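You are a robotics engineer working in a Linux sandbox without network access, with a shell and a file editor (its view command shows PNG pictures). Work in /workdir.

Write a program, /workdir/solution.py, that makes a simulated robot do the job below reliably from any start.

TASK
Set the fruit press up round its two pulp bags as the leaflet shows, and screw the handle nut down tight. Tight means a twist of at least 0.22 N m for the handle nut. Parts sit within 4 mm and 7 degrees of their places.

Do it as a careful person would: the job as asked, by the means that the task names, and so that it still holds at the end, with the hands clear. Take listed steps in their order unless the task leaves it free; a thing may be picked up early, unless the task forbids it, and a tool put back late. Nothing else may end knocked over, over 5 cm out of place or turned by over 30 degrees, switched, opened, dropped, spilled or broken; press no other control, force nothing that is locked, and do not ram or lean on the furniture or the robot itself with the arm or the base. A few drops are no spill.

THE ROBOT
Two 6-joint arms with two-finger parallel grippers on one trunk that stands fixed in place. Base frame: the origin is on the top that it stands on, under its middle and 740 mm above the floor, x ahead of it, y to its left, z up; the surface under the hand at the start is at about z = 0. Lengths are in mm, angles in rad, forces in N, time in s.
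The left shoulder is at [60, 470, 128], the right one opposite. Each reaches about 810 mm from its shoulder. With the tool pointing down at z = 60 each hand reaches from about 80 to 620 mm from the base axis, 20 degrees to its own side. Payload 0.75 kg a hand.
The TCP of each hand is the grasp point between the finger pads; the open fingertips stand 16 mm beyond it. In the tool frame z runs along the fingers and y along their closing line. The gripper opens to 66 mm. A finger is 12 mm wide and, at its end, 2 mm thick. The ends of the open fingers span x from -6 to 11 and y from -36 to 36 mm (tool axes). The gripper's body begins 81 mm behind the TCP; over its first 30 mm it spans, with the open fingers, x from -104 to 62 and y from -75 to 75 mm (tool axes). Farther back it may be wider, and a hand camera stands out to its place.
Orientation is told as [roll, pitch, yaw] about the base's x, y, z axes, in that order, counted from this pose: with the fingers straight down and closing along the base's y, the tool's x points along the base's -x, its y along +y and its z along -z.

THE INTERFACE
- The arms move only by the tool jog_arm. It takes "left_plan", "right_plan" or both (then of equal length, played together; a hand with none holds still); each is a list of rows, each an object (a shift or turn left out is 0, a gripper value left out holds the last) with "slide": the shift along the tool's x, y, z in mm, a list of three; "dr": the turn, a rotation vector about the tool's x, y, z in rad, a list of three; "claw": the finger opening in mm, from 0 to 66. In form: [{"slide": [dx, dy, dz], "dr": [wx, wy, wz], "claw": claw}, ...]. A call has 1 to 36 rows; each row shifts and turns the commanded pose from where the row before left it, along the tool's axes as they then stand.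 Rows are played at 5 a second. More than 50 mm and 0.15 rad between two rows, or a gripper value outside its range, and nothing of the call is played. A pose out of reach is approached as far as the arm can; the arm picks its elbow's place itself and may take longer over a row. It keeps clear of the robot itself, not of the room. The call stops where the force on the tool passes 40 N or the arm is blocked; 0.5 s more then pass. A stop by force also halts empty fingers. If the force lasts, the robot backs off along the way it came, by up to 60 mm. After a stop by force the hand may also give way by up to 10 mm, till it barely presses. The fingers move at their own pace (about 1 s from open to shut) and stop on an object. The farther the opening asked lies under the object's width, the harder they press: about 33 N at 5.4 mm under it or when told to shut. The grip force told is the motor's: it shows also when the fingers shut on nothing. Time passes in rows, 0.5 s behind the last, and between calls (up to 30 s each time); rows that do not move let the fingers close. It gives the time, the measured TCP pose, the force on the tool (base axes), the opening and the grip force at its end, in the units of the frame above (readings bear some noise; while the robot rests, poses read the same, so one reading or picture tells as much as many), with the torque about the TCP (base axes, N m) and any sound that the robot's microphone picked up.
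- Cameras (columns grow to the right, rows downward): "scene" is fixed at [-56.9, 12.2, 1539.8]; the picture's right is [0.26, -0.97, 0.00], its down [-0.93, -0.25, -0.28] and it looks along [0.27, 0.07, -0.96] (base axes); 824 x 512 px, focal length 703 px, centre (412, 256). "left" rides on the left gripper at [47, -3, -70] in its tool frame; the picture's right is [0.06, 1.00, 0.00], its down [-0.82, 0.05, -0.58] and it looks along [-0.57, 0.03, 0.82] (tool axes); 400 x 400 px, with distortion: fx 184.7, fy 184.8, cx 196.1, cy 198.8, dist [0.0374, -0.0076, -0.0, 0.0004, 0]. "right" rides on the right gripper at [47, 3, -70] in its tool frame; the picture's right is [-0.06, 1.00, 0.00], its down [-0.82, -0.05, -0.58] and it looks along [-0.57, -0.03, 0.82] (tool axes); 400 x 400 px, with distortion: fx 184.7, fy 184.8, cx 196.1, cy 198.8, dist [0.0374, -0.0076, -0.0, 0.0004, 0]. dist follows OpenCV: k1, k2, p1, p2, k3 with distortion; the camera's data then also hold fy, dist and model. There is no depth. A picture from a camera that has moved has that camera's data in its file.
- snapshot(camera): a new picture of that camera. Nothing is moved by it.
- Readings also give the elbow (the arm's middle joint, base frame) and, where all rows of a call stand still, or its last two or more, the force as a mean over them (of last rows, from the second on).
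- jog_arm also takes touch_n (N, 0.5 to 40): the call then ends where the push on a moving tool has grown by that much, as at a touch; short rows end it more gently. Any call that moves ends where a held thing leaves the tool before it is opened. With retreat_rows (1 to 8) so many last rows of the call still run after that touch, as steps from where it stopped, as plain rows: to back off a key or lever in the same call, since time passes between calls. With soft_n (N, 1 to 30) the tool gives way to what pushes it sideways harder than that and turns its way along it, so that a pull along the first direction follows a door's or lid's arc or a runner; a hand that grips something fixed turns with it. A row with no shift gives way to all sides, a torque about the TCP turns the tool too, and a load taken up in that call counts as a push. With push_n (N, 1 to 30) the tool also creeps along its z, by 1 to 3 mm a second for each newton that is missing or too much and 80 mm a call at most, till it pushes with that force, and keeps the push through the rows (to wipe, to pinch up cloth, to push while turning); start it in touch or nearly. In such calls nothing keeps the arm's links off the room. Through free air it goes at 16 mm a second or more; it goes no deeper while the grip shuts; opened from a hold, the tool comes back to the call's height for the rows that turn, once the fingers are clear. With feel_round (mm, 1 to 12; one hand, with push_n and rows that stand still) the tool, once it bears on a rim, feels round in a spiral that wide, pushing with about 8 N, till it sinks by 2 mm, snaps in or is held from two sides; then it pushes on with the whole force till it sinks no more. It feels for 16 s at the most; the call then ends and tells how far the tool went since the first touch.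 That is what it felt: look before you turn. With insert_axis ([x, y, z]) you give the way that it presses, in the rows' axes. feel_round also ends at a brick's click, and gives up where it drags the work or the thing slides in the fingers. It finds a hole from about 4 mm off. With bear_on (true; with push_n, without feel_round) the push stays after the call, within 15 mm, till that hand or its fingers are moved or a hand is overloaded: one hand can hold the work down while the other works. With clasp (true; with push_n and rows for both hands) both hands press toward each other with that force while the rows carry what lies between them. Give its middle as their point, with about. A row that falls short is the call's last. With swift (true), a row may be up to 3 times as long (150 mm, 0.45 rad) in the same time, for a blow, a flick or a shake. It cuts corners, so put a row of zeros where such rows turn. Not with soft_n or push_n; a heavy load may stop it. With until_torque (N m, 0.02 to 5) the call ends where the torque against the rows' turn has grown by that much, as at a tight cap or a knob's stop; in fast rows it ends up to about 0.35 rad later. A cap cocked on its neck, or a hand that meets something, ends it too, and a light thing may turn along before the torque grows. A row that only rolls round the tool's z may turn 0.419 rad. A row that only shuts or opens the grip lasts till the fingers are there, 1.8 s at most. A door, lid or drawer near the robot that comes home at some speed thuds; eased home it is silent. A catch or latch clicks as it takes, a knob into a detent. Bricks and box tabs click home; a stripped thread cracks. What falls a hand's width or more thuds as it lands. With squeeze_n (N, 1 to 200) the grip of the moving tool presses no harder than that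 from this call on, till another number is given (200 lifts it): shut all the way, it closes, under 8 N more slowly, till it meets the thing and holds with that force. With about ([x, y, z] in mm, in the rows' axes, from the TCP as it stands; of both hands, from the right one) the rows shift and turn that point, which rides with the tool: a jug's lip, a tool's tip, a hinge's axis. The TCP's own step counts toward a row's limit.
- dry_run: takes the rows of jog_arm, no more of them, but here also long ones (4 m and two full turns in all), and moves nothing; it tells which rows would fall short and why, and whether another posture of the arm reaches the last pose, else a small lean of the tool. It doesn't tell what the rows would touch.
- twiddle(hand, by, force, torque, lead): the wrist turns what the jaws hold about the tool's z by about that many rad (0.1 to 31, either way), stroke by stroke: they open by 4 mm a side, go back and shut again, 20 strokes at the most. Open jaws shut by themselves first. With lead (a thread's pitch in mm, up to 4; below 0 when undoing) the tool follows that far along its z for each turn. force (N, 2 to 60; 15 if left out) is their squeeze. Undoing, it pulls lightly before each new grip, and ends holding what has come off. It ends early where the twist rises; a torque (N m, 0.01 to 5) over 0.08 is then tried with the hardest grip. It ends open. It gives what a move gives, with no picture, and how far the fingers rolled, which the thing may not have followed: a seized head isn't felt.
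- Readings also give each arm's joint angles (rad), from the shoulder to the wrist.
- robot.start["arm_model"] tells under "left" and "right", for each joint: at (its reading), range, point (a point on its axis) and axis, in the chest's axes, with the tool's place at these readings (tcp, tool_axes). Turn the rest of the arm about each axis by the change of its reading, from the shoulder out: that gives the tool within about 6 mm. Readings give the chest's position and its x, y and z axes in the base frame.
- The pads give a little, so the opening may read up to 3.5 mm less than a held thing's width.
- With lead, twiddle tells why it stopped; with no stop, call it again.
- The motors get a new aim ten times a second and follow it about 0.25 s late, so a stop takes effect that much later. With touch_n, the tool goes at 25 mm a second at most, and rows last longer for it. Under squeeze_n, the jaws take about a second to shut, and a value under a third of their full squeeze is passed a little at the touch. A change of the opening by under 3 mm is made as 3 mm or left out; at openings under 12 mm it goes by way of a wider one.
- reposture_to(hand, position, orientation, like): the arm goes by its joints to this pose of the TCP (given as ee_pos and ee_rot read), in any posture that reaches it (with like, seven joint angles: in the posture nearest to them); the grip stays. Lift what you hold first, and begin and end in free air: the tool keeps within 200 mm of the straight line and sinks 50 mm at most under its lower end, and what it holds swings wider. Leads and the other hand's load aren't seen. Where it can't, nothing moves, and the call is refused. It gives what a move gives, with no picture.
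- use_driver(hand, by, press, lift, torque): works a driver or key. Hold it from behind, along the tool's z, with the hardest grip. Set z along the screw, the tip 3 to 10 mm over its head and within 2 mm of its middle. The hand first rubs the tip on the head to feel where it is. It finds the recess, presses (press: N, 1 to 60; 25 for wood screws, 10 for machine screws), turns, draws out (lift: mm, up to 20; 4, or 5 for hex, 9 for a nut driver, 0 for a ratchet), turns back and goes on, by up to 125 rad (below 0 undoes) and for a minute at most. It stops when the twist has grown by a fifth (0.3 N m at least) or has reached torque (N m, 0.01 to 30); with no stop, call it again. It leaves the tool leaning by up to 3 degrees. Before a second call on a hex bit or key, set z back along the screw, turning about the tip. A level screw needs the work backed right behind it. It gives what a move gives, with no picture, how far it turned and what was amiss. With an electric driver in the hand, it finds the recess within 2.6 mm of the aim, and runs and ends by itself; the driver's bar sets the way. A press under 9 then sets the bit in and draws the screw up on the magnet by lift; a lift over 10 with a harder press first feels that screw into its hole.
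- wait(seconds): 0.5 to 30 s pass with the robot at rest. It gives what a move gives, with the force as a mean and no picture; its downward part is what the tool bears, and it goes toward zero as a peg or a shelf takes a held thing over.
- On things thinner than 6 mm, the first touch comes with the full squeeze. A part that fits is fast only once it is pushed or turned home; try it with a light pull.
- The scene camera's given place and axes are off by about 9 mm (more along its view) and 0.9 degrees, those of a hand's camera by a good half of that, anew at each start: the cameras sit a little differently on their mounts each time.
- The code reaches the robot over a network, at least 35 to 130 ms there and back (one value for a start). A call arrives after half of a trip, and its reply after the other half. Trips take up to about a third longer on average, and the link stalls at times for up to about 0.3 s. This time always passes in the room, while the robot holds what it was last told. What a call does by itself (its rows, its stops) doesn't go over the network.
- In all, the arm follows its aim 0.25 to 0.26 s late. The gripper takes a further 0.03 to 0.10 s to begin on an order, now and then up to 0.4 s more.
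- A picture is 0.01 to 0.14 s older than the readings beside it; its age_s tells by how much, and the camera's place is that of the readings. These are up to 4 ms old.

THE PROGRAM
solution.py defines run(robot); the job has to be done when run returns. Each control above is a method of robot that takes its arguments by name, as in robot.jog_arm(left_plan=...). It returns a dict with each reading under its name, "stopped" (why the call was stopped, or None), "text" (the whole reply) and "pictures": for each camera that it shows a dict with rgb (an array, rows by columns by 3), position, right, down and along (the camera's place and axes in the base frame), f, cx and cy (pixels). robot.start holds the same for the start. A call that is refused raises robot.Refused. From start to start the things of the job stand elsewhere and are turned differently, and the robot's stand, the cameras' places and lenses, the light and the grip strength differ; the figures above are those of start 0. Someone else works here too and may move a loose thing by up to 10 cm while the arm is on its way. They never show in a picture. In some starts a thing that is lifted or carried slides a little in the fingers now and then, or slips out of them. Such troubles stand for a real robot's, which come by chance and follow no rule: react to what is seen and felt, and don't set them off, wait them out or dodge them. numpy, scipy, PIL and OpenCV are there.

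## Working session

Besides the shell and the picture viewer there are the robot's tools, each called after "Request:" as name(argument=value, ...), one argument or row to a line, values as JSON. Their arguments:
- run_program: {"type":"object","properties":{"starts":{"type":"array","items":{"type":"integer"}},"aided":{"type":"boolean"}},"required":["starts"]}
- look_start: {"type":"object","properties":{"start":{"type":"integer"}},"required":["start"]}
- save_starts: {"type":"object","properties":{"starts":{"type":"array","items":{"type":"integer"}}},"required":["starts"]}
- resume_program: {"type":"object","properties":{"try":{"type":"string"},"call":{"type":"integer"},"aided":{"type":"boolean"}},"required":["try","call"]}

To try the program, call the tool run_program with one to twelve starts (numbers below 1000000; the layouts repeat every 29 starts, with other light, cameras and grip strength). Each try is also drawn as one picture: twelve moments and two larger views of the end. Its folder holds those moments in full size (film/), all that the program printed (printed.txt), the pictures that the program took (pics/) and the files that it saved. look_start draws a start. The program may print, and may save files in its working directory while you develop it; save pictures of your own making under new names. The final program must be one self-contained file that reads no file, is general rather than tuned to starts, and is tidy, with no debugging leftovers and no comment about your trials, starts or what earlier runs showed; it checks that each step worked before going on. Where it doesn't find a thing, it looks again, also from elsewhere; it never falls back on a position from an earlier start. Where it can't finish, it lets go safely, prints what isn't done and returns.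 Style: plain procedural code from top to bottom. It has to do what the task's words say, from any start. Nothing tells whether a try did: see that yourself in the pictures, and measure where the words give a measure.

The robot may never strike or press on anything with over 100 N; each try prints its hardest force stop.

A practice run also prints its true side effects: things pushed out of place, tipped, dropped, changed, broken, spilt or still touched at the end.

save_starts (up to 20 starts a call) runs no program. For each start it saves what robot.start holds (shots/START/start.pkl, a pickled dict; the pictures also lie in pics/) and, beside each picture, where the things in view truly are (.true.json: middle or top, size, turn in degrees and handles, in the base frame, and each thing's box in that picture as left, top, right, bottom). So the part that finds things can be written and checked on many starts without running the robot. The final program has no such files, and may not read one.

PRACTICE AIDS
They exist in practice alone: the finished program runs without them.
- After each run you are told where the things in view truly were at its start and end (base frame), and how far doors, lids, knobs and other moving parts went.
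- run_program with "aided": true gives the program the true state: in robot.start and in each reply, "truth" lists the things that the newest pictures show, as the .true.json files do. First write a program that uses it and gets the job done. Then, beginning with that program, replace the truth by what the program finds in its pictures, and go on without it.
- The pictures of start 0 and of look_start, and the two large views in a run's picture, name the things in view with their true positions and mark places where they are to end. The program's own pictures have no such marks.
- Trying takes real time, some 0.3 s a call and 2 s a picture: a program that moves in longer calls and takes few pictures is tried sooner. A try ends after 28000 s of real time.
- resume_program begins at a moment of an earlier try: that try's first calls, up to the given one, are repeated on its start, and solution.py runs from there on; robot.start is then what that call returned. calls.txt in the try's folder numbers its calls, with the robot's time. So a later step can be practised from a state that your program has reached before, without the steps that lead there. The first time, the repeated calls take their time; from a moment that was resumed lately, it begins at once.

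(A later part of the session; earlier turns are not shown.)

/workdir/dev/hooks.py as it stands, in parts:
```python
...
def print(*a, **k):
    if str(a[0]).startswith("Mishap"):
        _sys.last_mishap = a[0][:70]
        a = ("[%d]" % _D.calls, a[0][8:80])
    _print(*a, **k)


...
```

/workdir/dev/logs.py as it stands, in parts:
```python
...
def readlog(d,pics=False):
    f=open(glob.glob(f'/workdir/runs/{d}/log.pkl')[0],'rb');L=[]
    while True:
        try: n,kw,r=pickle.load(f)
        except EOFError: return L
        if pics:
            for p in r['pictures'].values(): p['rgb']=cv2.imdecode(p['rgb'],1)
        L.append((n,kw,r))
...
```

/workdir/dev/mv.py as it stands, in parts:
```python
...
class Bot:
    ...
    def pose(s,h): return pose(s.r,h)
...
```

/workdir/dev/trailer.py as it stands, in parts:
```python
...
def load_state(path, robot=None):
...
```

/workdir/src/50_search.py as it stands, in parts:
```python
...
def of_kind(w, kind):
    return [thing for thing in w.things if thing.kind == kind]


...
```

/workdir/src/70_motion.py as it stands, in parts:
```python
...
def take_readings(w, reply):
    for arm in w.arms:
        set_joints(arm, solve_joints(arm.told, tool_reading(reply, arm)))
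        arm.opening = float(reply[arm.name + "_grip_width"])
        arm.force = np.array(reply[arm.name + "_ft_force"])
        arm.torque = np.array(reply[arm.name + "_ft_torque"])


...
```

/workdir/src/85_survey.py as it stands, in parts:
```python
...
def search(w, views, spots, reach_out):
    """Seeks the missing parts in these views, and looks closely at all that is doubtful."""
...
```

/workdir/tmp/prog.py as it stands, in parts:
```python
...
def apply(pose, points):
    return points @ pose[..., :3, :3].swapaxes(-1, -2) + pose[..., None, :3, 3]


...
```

```bash
cd /workdir && cat > tmp/a6.py <<'E'
import sys;sys.path.insert(0,'dev')
from logs import *
import re
for s in (10,12,2,22,13):
    d=f'019_start{s}';L=readlog(d)
    for f in sorted(glob.glob(f'runs/{d}/state_[0-9]*')):
        c=int(re.search(r'_c(\d+)',f)[1]);w=load_state(f)
        b=[t for t in of_kind(w,'bag') if t.pose[2,0]<-.95 and not t.held]
        if not b: continue
        i=next((i for i in range(c,min(c+16,len(L))) if 'squeeze_n' in L[i][1]),None)
        if not i: continue
        a=w.arms['right_plan' in L[i][1]];take_readings(w,L[i-1][2]);P=b[0].pose;op=a.opening
        tips=apply(a.tool,np.array([(4,op/2,16),(4,-op/2,16)]));tips=tips[np.argsort(-tips[:,2])]
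        q=apply(inv(P),tips);sg=np.sign((inv(P)@a.tool)[1,2]);T=(inv(P)@a.tool)[:3,2]
        r=L[i][2];F=r[a.name+'_ft_force'];t0=a.tool;take_readings(w,r)
        print(s,c,'open %.0f tilt %.0f axial %.0f upper y %.0f dz %.0f lower y %.0f z %.0f along %.0f'%(op,np.degrees(np.arccos(-t0[2,2])),np.degrees(np.arcsin(T[2])),q[0,1]*sg,-q[0,0]-19.8,q[1,1]*sg,tips[1,2],q[0,2]),'->',a.opening,r[a.name+'_gripper_force'],'moved',(a.tool-t0)[:3,3].round(1),'then',L[i+1][2].get(a.name+'_grip_width'))
E
python tmp/a6.py
```

```text
10 95 open 66 tilt 43 axial 36 upper y 3 dz 13 lower y -17 z 9 along 34 -> 33.4 13.0 moved [-0.2  0.3 -1. ] then 65.9
10 135 open 66 tilt 43 axial -21 upper y 10 dz 14 lower y -29 z 9 along 63 -> 41.8 14.5 moved [ 0.9 -1.8  0.3] then 35.5
12 93 open 66 tilt 40 axial -40 upper y 1 dz 12 lower y -8 z 11 along 73 -> 17.7 11.8 moved [-4.5  5.1  3.8] then 66.0
12 132 open 66 tilt 38 axial 35 upper y 5 dz 11 lower y -16 z 11 along 35 -> 37.7 12.1 moved [ 0.4 -0.5 -1.2] then 4.2
12 173 open 66 tilt 41 axial -41 upper y -1 dz 12 lower y -1 z 10 along 69 -> 16.4 12.5 moved [-6.3  5.3  5. ] then 66.0
12 213 open 66 tilt 44 axial 29 upper y 9 dz 13 lower y -24 z 7 along 32 -> 44.7 12.7 moved [-0.1 -0.1 -0.9] then 65.7
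12 252 open 66 tilt 45 axial -33 upper y 7 dz 10 lower y -21 z 6 along 63 -> 35.4 15.2 moved [-0.3 -0.1 -0.4] then 8.8
12 292 open 66 tilt 45 axial 36 upper y -13 dz 11 lower y -40 z 7 along 40 -> 37.7 13.5 moved [0.1 0.4 1.4] then 29.0
12 336 open 66 tilt 44 axial -34 upper y 7 dz 13 lower y -23 z 8 along 69 -> 12.3 13.3 moved [-0.2  6.9  6. ] then 66.0
12 377 open 66 tilt 44 axial 30 upper y -13 dz 12 lower y -45 z 8 along 79 -> 39.1 15.3 moved [ 0.5  0.2 -0.4] then 0.0
12 415 open 66 tilt 41 axial 41 upper y 1 dz 10 lower y 0 z 8 along 36 -> 34.1 13.9 moved [-1.7  0.9  1.2] then 12.7
2 113 open 66 tilt 39 axial -38 upper y 3 dz 12 lower y -14 z 11 along 70 -> 17.5 13.0 moved [ 4.9 -3.6  5.1] then 65.8
2 155 open 66 tilt 45 axial -43 upper y 4 dz 9 lower y -15 z 3 along 57 -> 0.0 1.4 moved [-7.4  5.5 13. ] then 20.0
2 197 open 66 tilt 39 axial -39 upper y 2 dz 11 lower y -8 z 10 along 56 -> 0.0 17.6 moved [-5.4  3.5  8.9] then 20.0
2 240 open 66 tilt 43 axial -22 upper y 8 dz 11 lower y -31 z 6 along 62 -> 45.8 13.2 moved [-3.   1.8 -1.2] then 65.8
2 283 open 66 tilt 44 axial -36 upper y -11 dz 14 lower y -38 z 10 along 15 -> 36.0 10.1 moved [-4.8 -5.3  1.9] then 24.0
2 342 open 66 tilt 43 axial 39 upper y 3 dz 12 lower y -9 z 8 along 37 -> 37.0 13.5 moved [-0.  -0.5 -1.7] then 0.0
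2 382 open 66 tilt 45 axial -39 upper y 5 dz 12 lower y -19 z 6 along 70 -> 0.0 7.5 moved [-1.2 -8.2 11.7] then 65.5
2 421 open 66 tilt 43 axial -38 upper y 2 dz 10 lower y -16 z 6 along 71 -> 16.8 13.3 moved [-3.8  5.   6.1] then 66.0
2 462 open 66 tilt 44 axial -35 upper y 7 dz 13 lower y -21 z 7 along 72 -> 0.0 11.6 moved [-4.3 -5.5  9.2] then 66.0
22 207 open 66 tilt 40 axial 36 upper y 6 dz 10 lower y -15 z 9 along 36 -> 30.8 13.2 moved [0.9 2.6 2.3] then 66.0
22 247 open 66 tilt 46 axial 43 upper y 6 dz 12 lower y -11 z 5 along 35 -> 11.4 13.4 moved [-1.3  7.   8.5] then 66.0
22 288 open 66 tilt 43 axial -22 upper y 13 dz 14 lower y -26 z 8 along 63 -> 43.3 12.9 moved [-0.9  0.  -1.5] then 37.2
13 99 open 66 tilt 39 axial 32 upper y 6 dz 9 lower y -23 z 9 along 33 -> 45.4 13.3 moved [ 1.  -1.1 -0. ] then 65.9
13 142 open 66 tilt 43 axial -29 upper y 9 dz 11 lower y -25 z 7 along 73 -> 0.0 4.3 moved [2.3 1.8 6.9] then 65.6
13 186 open 66 tilt 35 axial -20 upper y 6 dz 6 lower y -37 z 9 along 43 -> 44.2 13.6 moved [1.8 3.8 2.9] then 65.9
13 228 open 66 tilt 49 axial 47 upper y -19 dz 14 lower y -19 z 8 along 37 -> 0.0 5.6 moved [ 6.5 -8.3  8.3] then 19.8
13 275 open 66 tilt 53 axial 41 upper y -11 dz 13 lower y -33 z 5 along 77 -> 35.5 13.6 moved [ 2.3 -0.8 -0.1] then 0.0
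13 427 open 66 tilt 37 axial -31 upper y -16 dz 6 lower y -46 z 9 along 19 -> 40.3 10.9 moved [2.7 2.2 2.5] then 26.9
13 473 open 66 tilt 35 axial -13 upper y 11 dz 10 lower y -35 z 13 along 77 -> 36.5 13.3 moved [0.7 0.6 1.1] then 28.5
13 535 open 66 tilt 38 axial 32 upper y 27 dz 12 lower y -3 z 10 along 34 -> 18.2 8.3 moved [ 7.  -3.3  3.8] then 65.9
13 578 open 66 tilt 38 axial 32 upper y -14 dz 7 lower y -44 z 10 along 73 -> 37.1 11.5 moved [3.7 1.3 3. ] then 23.7
```

```bash
cd /workdir; wc -l src/*.py; ls; ls tries 2>/dev/null | tail; cat dev/build.py
```

```text
    81 src/10_geometry.py
    99 src/20_arms.py
   199 src/30_parts.py
   289 src/40_vision.py
   268 src/50_search.py
   150 src/55_fallen.py
   212 src/60_room.py
   147 src/70_motion.py
   535 src/80_plan.py
   159 src/85_survey.py
   241 src/90_handle.py
   110 src/95_nut.py
    92 src/99_run.py
  2582 total
bench
dev
pics
runs
shots
solution.py
src
start0
tmp
import glob,sys,os
def source(dev=False,extra=''):
    s=''.join(open(f).read() for f in sorted(glob.glob('/workdir/src/*.py'))).rstrip()+'\n'
    if dev:
        hooks=open('/workdir/dev/hooks.py').read() if os.path.exists('/workdir/dev/hooks.py') else ''
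        s+=open('/workdir/dev/trailer.py').read().replace('#HOOKS',hooks+extra)
    return s
def load():
    import types
    m=types.ModuleType('prog');sys.modules['prog']=m
    src=source(True);fn='/workdir/tmp/prog_%d.py'%(hash(src)%1)
    open(fn,'w').write(src);exec(compile(src,fn,'exec'),m.__dict__);return m
if __name__=='__main__':
    a=sys.argv[1:]
    open('/workdir/solution.py','w').write(source(a[:1]!=['final'],open(a[0]).read() if a and a[0]!='final' else ''))
```

```bash
cd /workdir; cat src/10_geometry.py src/20_arms.py src/30_parts.py
```

```text
"""Builds the fruit press round its two pulp bags and screws the handle nut down.

The hand cameras find the parts and calibrate both arms on them. Each part is then looked at,
picked up, measured in the fingers, lowered to its place and looked at again.
Lengths are in mm and angles in rad; a pose is a 4 x 4 matrix in the base frame.
"""
from types import SimpleNamespace as Record

import cv2
import numpy as np
from numpy.linalg import inv, norm
from scipy.linalg import block_diag
from scipy.optimize import linear_sum_assignment
from scipy.sparse.csgraph import dijkstra
from scipy.spatial import cKDTree
from scipy.spatial.transform import Rotation

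DEG = np.pi / 180
X, Y, Z = 0, 1, 2


# ---------------------------------------------------------------- poses

def turn(axis, angle):
    """Rotation about a coordinate axis; an array of angles gives an array of poses."""
    angle = np.asarray(angle, float)
    pose = np.tile(np.eye(4), angle.shape + (1, 1))
    i, j = (axis + 1) % 3, (axis + 2) % 3
    pose[..., i, i] = pose[..., j, j] = np.cos(angle)
    pose[..., j, i] = np.sin(angle)
    pose[..., i, j] = -np.sin(angle)
    return pose


def shift(x=0.0, y=0.0, z=0.0):
    offset = np.stack(np.broadcast_arrays(x, y, z), -1)
    pose = np.tile(np.eye(4), offset.shape[:-1] + (1, 1))
    pose[..., :3, 3] = offset
    return pose


def apply(pose, points):
    return points @ pose[..., :3, :3].swapaxes(-1, -2) + pose[..., None, :3, 3]


def step_pose(step):
    """Pose from a shift and a rotation vector."""
    pose = shift(*step[:3])
    pose[:3, :3] = cv2.Rodrigues(np.array(step[3:], float))[0]
    return pose


def pose_step(pose):
    return np.r_[pose[:3, 3], Rotation.from_matrix(pose[:3, :3]).as_rotvec()]


def twists(pose):
    """Turns a small step in the pose's own axes into a twist about the base's origin."""
    rotation = pose[:3, :3]
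    matrix = block_diag(rotation, rotation)
    matrix[:3, 3:] = np.cross(pose[:3, 3], rotation.T).T
    return matrix


def heading(pose):
    return np.arctan2(pose[Y, X], pose[X, X])


def wrap(angle):
    return (angle + np.pi) % (2 * np.pi) - np.pi


def unit(vectors):
    return vectors / (norm(vectors, axis=-1, keepdims=True) + 1e-12)


def spread(x, y, z, roll, pitch, yaw):
    """Uncertainty of a pose in its own axes, from mm and degrees."""
    return np.diag([x, y, z, roll * DEG, pitch * DEG, yaw * DEG])


# ---------------------------------------------------------------- the arms' geometry

UPPER_ARM, FOREARM, WRIST_TO_TCP = (59.55, 300.0), 300.0, 199.8
JOINT_LOW = np.array([-2.6, -1.6, 0.42, -2.95, 0.27, -2.95])
JOINT_HIGH = np.array([2.6, 1.15, 2.9, 2.95, 2.1, 2.95])
FINGERS_DOWN = turn(Y, np.pi)
FLANGE = turn(Y, np.pi / 2)
WIDE_OPEN = 66.0


def links(arm, joints):
    """Poses of upper arm, forearm, wrist and tool when the motors read these angles."""
    q = np.moveaxis(joints + arm.offsets, -1, 0)
    upper = arm.stand @ turn(Z, arm.sense * q[0]) @ turn(Y, q[1])
    fore = upper @ shift(UPPER_ARM[0], 0, UPPER_ARM[1]) @ turn(Y, q[2] - np.pi / 2)
    wrist = fore @ shift(FOREARM) @ turn(X, arm.sense * q[3]) @ turn(Y, q[4])
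    tool = wrist @ shift(WRIST_TO_TCP) @ turn(X, arm.sense * q[5]) @ FLANGE
    return upper, fore, wrist, tool


def tool_pose(arm, joints):
    return links(arm, joints)[3]


def solve_joints(arm, tool):
    """Motor angles for a tool pose, with the elbow up and the wrist bent forward."""
    tool = inv(arm.stand) @ tool
    wrist = tool[..., :3, 3] - WRIST_TO_TCP * tool[..., :3, Z]
    upper, crank = np.hypot(*UPPER_ARM), np.arctan2(*UPPER_ARM)
    cosine = ((wrist ** 2).sum(-1) - upper ** 2 - FOREARM ** 2) / (2 * upper * FOREARM)
    bend = np.arccos(np.clip(cosine, -1, 1))
    waist = np.arctan2(wrist[..., Y], wrist[..., X])
    shoulder = (np.arctan2(norm(wrist[..., :2], axis=-1), wrist[..., Z]) - crank
                - np.arctan2(FOREARM * np.sin(bend), upper + FOREARM * np.cos(bend)))
    rest = turn(Y, np.pi / 2 - shoulder - bend - crank) @ turn(Z, -waist) @ tool @ FLANGE.T
    return np.stack([arm.sense * waist, shoulder, bend + crank,
                     arm.sense * np.arctan2(rest[..., Y, X], -rest[..., Z, X]),
                     np.arccos(np.clip(rest[..., X, X], -1, 1)),
                     arm.sense * np.arctan2(rest[..., X, Y], rest[..., X, Z])], -1) - arm.offsets


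def reach(arm, tool):
    """Like solve_joints, but nan where a joint would leave its range."""
    joints = solve_joints(arm, tool)
    within = ((joints >= JOINT_LOW) & (joints <= JOINT_HIGH)).all(-1, keepdims=True)
    return np.where(within, joints, np.nan)


def joint_twists(arm, joints):
    upper, fore, wrist, _ = links(arm, joints)
    axes = np.array([arm.sense * arm.stand[:3, Z], upper[:3, Y], fore[:3, Y],
                     arm.sense * fore[:3, X], wrist[:3, Y], arm.sense * wrist[:3, X]])
    points = np.array([link[:3, 3] for link in (upper, upper, fore, wrist, wrist, wrist)])
    return np.c_[np.cross(points, axes), axes].T


def shoulder_load(arm, joints, mass):
    """The torque in N m that the arm's weight and a load of so many kg put on the shoulder."""
    _, fore, wrist, tool = links(arm, joints)
    levers = [norm((link - arm.stand)[..., :2, 3], axis=-1) for link in (fore, wrist, tool)]
    return 0.00981 * sum(share * lever for share, lever in zip((0.99, 0.89, 0.38 + mass), levers))


def leaning(azimuth, tilt, roll=0.0):
    """A tool that points along the azimuth, tilted from straight down; camera below at roll 0."""
    return turn(Z, azimuth) @ turn(Y, -np.asarray(tilt)) @ FINGERS_DOWN @ turn(Z, roll)


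def finger_section(z):
    """A finger's extent at this z of the tool: from and to along x, and outward from its pad."""
    return [np.interp(z, [-62, -42, -25, -4, 16], values) for values in (
        [-31, -23, -15.5, -8, -1], [31, 23, 17.3, 13.1, 9.1], [4, 4, 2, 0, 0],
        [27, 27, 19, 10, 1.5])]


def corners(xs, ys, zs):
    return np.array([(x, y, z) for x in xs for y in ys for z in zs], float)


HAND_BOXES = [((-32, 32), (-75, 75), (-112, -81)), ((-30, 30), (-35, 35), (-175, -112)),
              ((44, 62), (-12, 12), (-86, -62)), ((-110, -60), (-21, 21), (-135, -95)),
              ((-60, -30), (-15, 15), (-140, -110))]


def arm_pieces(arm, joints, opening):
    """The arm as convex pieces, each given by its corners in the base frame."""
    upper, fore, _, tool = links(arm, joints)
    pieces = [corners(*box) for box in HAND_BOXES] + [corners((-17, 0), (-70, 70), (-81, -66))]
    for side in (1, -1):
        for span in ((16, -4), (-4, -25), (-25, -42), (-42, -66)):
            pieces.append(np.vstack([
                corners((low, high), side * (opening / 2 + np.array([inner, outer])), [z])
                for z, (low, high, inner, outer) in zip(span, map(finger_section, span))]))
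    return [apply(tool, piece) for piece in pieces] + [
        apply(fore, corners((-30, 330), (-36, 36), (-28, 28))),
        apply(upper, corners((-30, 70), (-45, 45), (0, 330))),
        apply(arm.stand, corners((-100, 100), (-100, 100), (-128, 20)))]


# ---------------------------------------------------------------- the shapes of the things

def outline(points, z):
    return np.c_[np.array(points, float), np.full(len(points), float(z))]


def circle(radius, z, count=24, centre=(0, 0), start=0.0):
    angles = start + np.arange(count) * 2 * np.pi / count
    return outline(radius * np.c_[np.cos(angles), np.sin(angles)] + centre, z)


def oblong(half_x, half_y, z, centre=(0, 0)):
    return outline(np.array([[1, 1], [-1, 1], [-1, -1], [1, -1]]) * (half_x, half_y) + centre, z)


def arc(radius, half_angle, count):
    angles = np.linspace(-half_angle, half_angle, count)
    return radius * np.c_[np.cos(angles), np.sin(angles)]


def loft(rings, hollow=False):
    """Vertices and triangles of the solid through these rings; a hollow one closes on itself."""
    count, levels = len(rings[0]), len(rings)
    here, ahead = np.arange(count), np.roll(np.arange(count), -1)
    faces = []
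    for level in range(levels if hollow else levels - 1):
        low, high = level * count, (level + 1) % levels * count
        faces += [np.c_[low + here, low + ahead, high + ahead],
                  np.c_[low + here, high + ahead, high + here]]
    if not hollow:
        hub, top = np.full(count, levels * count), (levels - 1) * count
        faces += [np.c_[hub, ahead, here], np.c_[hub + 1, top + here, top + ahead]]
        rings = list(rings) + [rings[0].mean(0), rings[-1].mean(0)]
    return np.vstack(rings), np.vstack(faces)


def lathe(profile, count=24, centre=(0, 0), hollow=False, start=0.0):
    return loft([circle(radius, z, count, centre, start) for radius, z in profile], hollow)


def box(half_x, half_y, low, high, centre=(0, 0)):
    return loft([oblong(half_x, half_y, z, centre) for z in (low, high)])


def moved(pose, solid):
    return apply(pose, solid[0]), solid[1]


def rod(start, end, radius):
    """A round bar between two points of the x-z plane."""
    run = np.subtract(end, start)
    return moved(shift(start[0], 0, start[1]) @ turn(Y, np.arctan2(*run)),
                 lathe([(radius, 0), (radius, norm(run))], 10))


def skin_points(triangles, spacing):
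    """Points all over the triangles, about so far apart."""
    points = []
    for triangle in triangles:
        sides = norm(np.roll(triangle, 1, 0) - np.roll(triangle, 2, 0), axis=1)
        apex, first, second = np.roll(triangle, -sides.argmin(), 0)
        across = np.linspace(first, second, int(2 * sides.min() / spacing) + 2)
        along = np.linspace(0, 1, int(2 * sides.max() / spacing) + 2)[:, None, None]
        points.append((apex + along * (across - apex)).reshape(-1, 3))
    points = np.vstack(points)
    cells = np.round(points / spacing).astype(int) @ [1 << 24, 1 << 12, 1]
    return points[np.unique(cells, return_index=True)[1]]


def make_shape(colour, solids, marks=(), crease=0.85, spacing=2.5):
    """Faces, edges and skin of a thing; marks are outlines drawn on faces that look up."""
    triangles, edges = [], []
    for vertices, faces in solids:
        corner = vertices[faces]
        normals = unit(np.cross(corner[:, 1] - corner[:, 0], corner[:, 2] - corner[:, 0]))
        ends = np.vstack([faces[:, [0, 1]], faces[:, [1, 2]], faces[:, [2, 0]]])
        order = np.argsort(ends.min(1) * len(vertices) + ends.max(1), kind="stable")
        one, other = normals[order[0::2] % len(faces)], normals[order[1::2] % len(faces)]
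        edge = np.concatenate([vertices[ends[order[0::2]]], one[:, None], other[:, None]], 1)
        edges.append(edge[(one * other).sum(1) < 0.9999])
        triangles.append(corner)
    for mark in marks:
        up = np.tile([0, 0, 1.0], (len(mark), 1))
        edges.append(np.stack([mark, np.roll(mark, -1, 0), up, up], 1))
    triangles, edges = np.vstack(triangles), np.vstack(edges)
    bend = (edges[:, 2] * edges[:, 3]).sum(1)
    skin = skin_points(triangles, spacing)
    low, high = triangles.min((0, 1)), triangles.max((0, 1))
    return Record(colour=colour, triangles=triangles, edges=edges, drawn=bend > 0.9999,
                  sharp=(bend < crease) | (bend > 0.9999), skin=skin, low=low, high=high,
                  middle=(low + high) / 2, radius=norm(skin - (low + high) / 2, axis=1).max())


SPINDLE = [(7.5, 56), (7.5, 245), (5.2, 253)]
RACK_FLOOR = 8.0


def spindle_shape():
    return make_shape("grey", [lathe(SPINDLE, 12)], crease=0.75)


def base_shape():
    solids = [lathe([(102.5, 38.1), (112, 67.1), (106.9, 67.1), (99.1, 49)], 48),
              lathe(SPINDLE, 12), box(10, 20, 49, 56.2), rod((-105, 44.5), (-132, 39), 6.8)]
    for leg in turn(Z, np.arange(3) * 120 * DEG):
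        solids += [moved(leg, lathe([(16, 0), (16, 5.5)], 16, (112.6, 0))),
                   moved(leg, rod((114.7, 6), (89.4, 42), 9))]
    return make_shape("red", solids, crease=0.75)


def floor_shape():
    octagon = [(apothem / np.cos(np.pi / 8), z)
               for apothem, z in ((59.5, 6), (58, 21.8), (55.35, 21.8), (55.35, 6))]
    wedge = loft([outline([(63.7, -tip), (74.4, -heel), (74.4, heel), (63.7, tip)], z)
                  for tip, heel, z in ((3.07, 7.35, 6), (1.44, 5.83, 21.75))])
    solids = [lathe([(80, 0), (80, 24), (76, 24), (73.55, 6)], 48),
              lathe(octagon, 8, hollow=True, start=np.pi / 8)]
    solids += [moved(turn(Z, (k + 0.5) * np.pi / 4), wedge) for k in range(8)]
    solids += [box(8.6, 15.2, 6, 16.5, (0, y)) for y in (-38.7, 38.7)]
    return make_shape("grey", solids, [oblong(10.4, 20.6, 6.02)])


def stave_shape():
    return make_shape("wood", [loft([
        outline(np.r_[arc(radius, np.arcsin(21 / radius), 7), [(60, 21), (60, -21)]] - (66.5, 0), z)
        for radius, z in ((73, 0), (73, 94), (69.2, 94.01), (69.2, 112), (66, 120))])])


def bag_shape():
    return make_shape("purple", [loft([
        outline(arc(radius, np.arccos(flat / radius), 15) - (31, 0), z)
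        for radius, flat, z in ((49.2, 12, 0), (51.7, 11.2, 6.5), (51.2, 11.2, 87.6),
                                (48.1, 12.1, 91.5))])], crease=-2)


def hoop_shape():
    ring = lathe([(72.8, 0), (72.8, 17.6), (70.8, 17.6), (70.8, 0)], 48, hollow=True)
    return make_shape("dark", [ring] + [box(5.5, 11, 0.8, 17.2, (0, y)) for y in (-82.5, 82.5)])


def board_shape():
    rim = arc(58.5, np.arccos(0.84 / 58.5), 19)
    stations = [0, 6, 12, 18]
    notch = np.c_[np.interp(range(19), stations, [0.84, 9.5, 9.5, 0.84]),
                  np.interp(range(19), stations, [-9.7, -9.7, 9.7, 9.7])]
    slab = loft([np.array([(*inner, 0), (*inner, 15.6), (*outer, 15.6), (*outer, 0)])
                 for inner, outer in zip(notch, rim)])
    pegs = [lathe([(4.9, 15.6), (4.9, 36), (2.7, 40)], 12, (24, y)) for y in (-26, 26)]
    return make_shape("wood", [moved(shift(-29.5), solid) for solid in [slab] + pegs], crease=0.8)


def block_shape():
    return make_shape("wood", [box(41, 12, 0, 34)],
                      [circle(5.5, 34.01, 16, (x, 0)) for x in (-24, 24)])


def plate_shape():
    return make_shape("green", [box(20, 52, 0, 21.8)], [circle(8.6, 21.81, 16)])


def washer_shape():
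    return make_shape("brass", [lathe([(20.6, 0), (20.6, 11), (9, 11), (9, 0)], hollow=True)])


def nut_shape():
    solids = [lathe([(17.5, 0), (17.5, 33.7), (8.3, 33.7), (8.3, 0)], hollow=True)]
    ball = [(9.2 * np.sin(a), 16 - 9.2 * np.cos(a)) for a in np.linspace(0.2, np.pi - 0.2, 7)]
    for side in (1, -1):
        solids += [rod((side * 15, 16), (side * 56, 16), 5), lathe(ball, 12, (side * 56, 0))]
    return make_shape("red", solids, crease=0.6)


def rack_shape():
    return make_shape("wood", [box(50, 144.9, 0, RACK_FLOOR)] + [
        box(4.2, 145, 0, 28.3, (x, 0)) for x in (-46.2, -22.2, 22.2, 46.2)], spacing=4)


def leaflet_shape():
    return make_shape("pale", [moved(turn(Y, 29.5 * DEG), box(1, 211, 1, 305))], spacing=6)


# How to make each shape, how many there are, and after how many degrees it looks the same again.
KINDS = {kind: Record(make=make, count=count, period=period) for kind, make, count, period in (
    ("base", base_shape, 1, 360), ("rack", rack_shape, 1, 180), ("leaflet", leaflet_shape, 1, 360),
    ("floor", floor_shape, 1, 180), ("bag", bag_shape, 2, 360), ("hoop", hoop_shape, 1, 180),
    ("plate", plate_shape, 1, 180), ("washer", washer_shape, 1, 15), ("nut", nut_shape, 1, 180),
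    ("stave", stave_shape, 8, 360), ("board", board_shape, 2, 360), ("block", block_shape, 2, 180),
    ("spindle", spindle_shape, 0, 15))}

MASSES = {"floor": 0.47, "bag": 0.32, "hoop": 0.2, "nut": 0.2}

# These are the same upside down.
REVERSIBLE = ("bag", "hoop", "block", "plate", "washer")


def flips(shape):
    """No turn, and a half turn about each axis through the middle of the shape."""
    middle = shift(*shape.middle)
    return middle @ [np.eye(4), *(turn(axis, np.pi) for axis in (X, Y, Z))] @ inv(middle)
```

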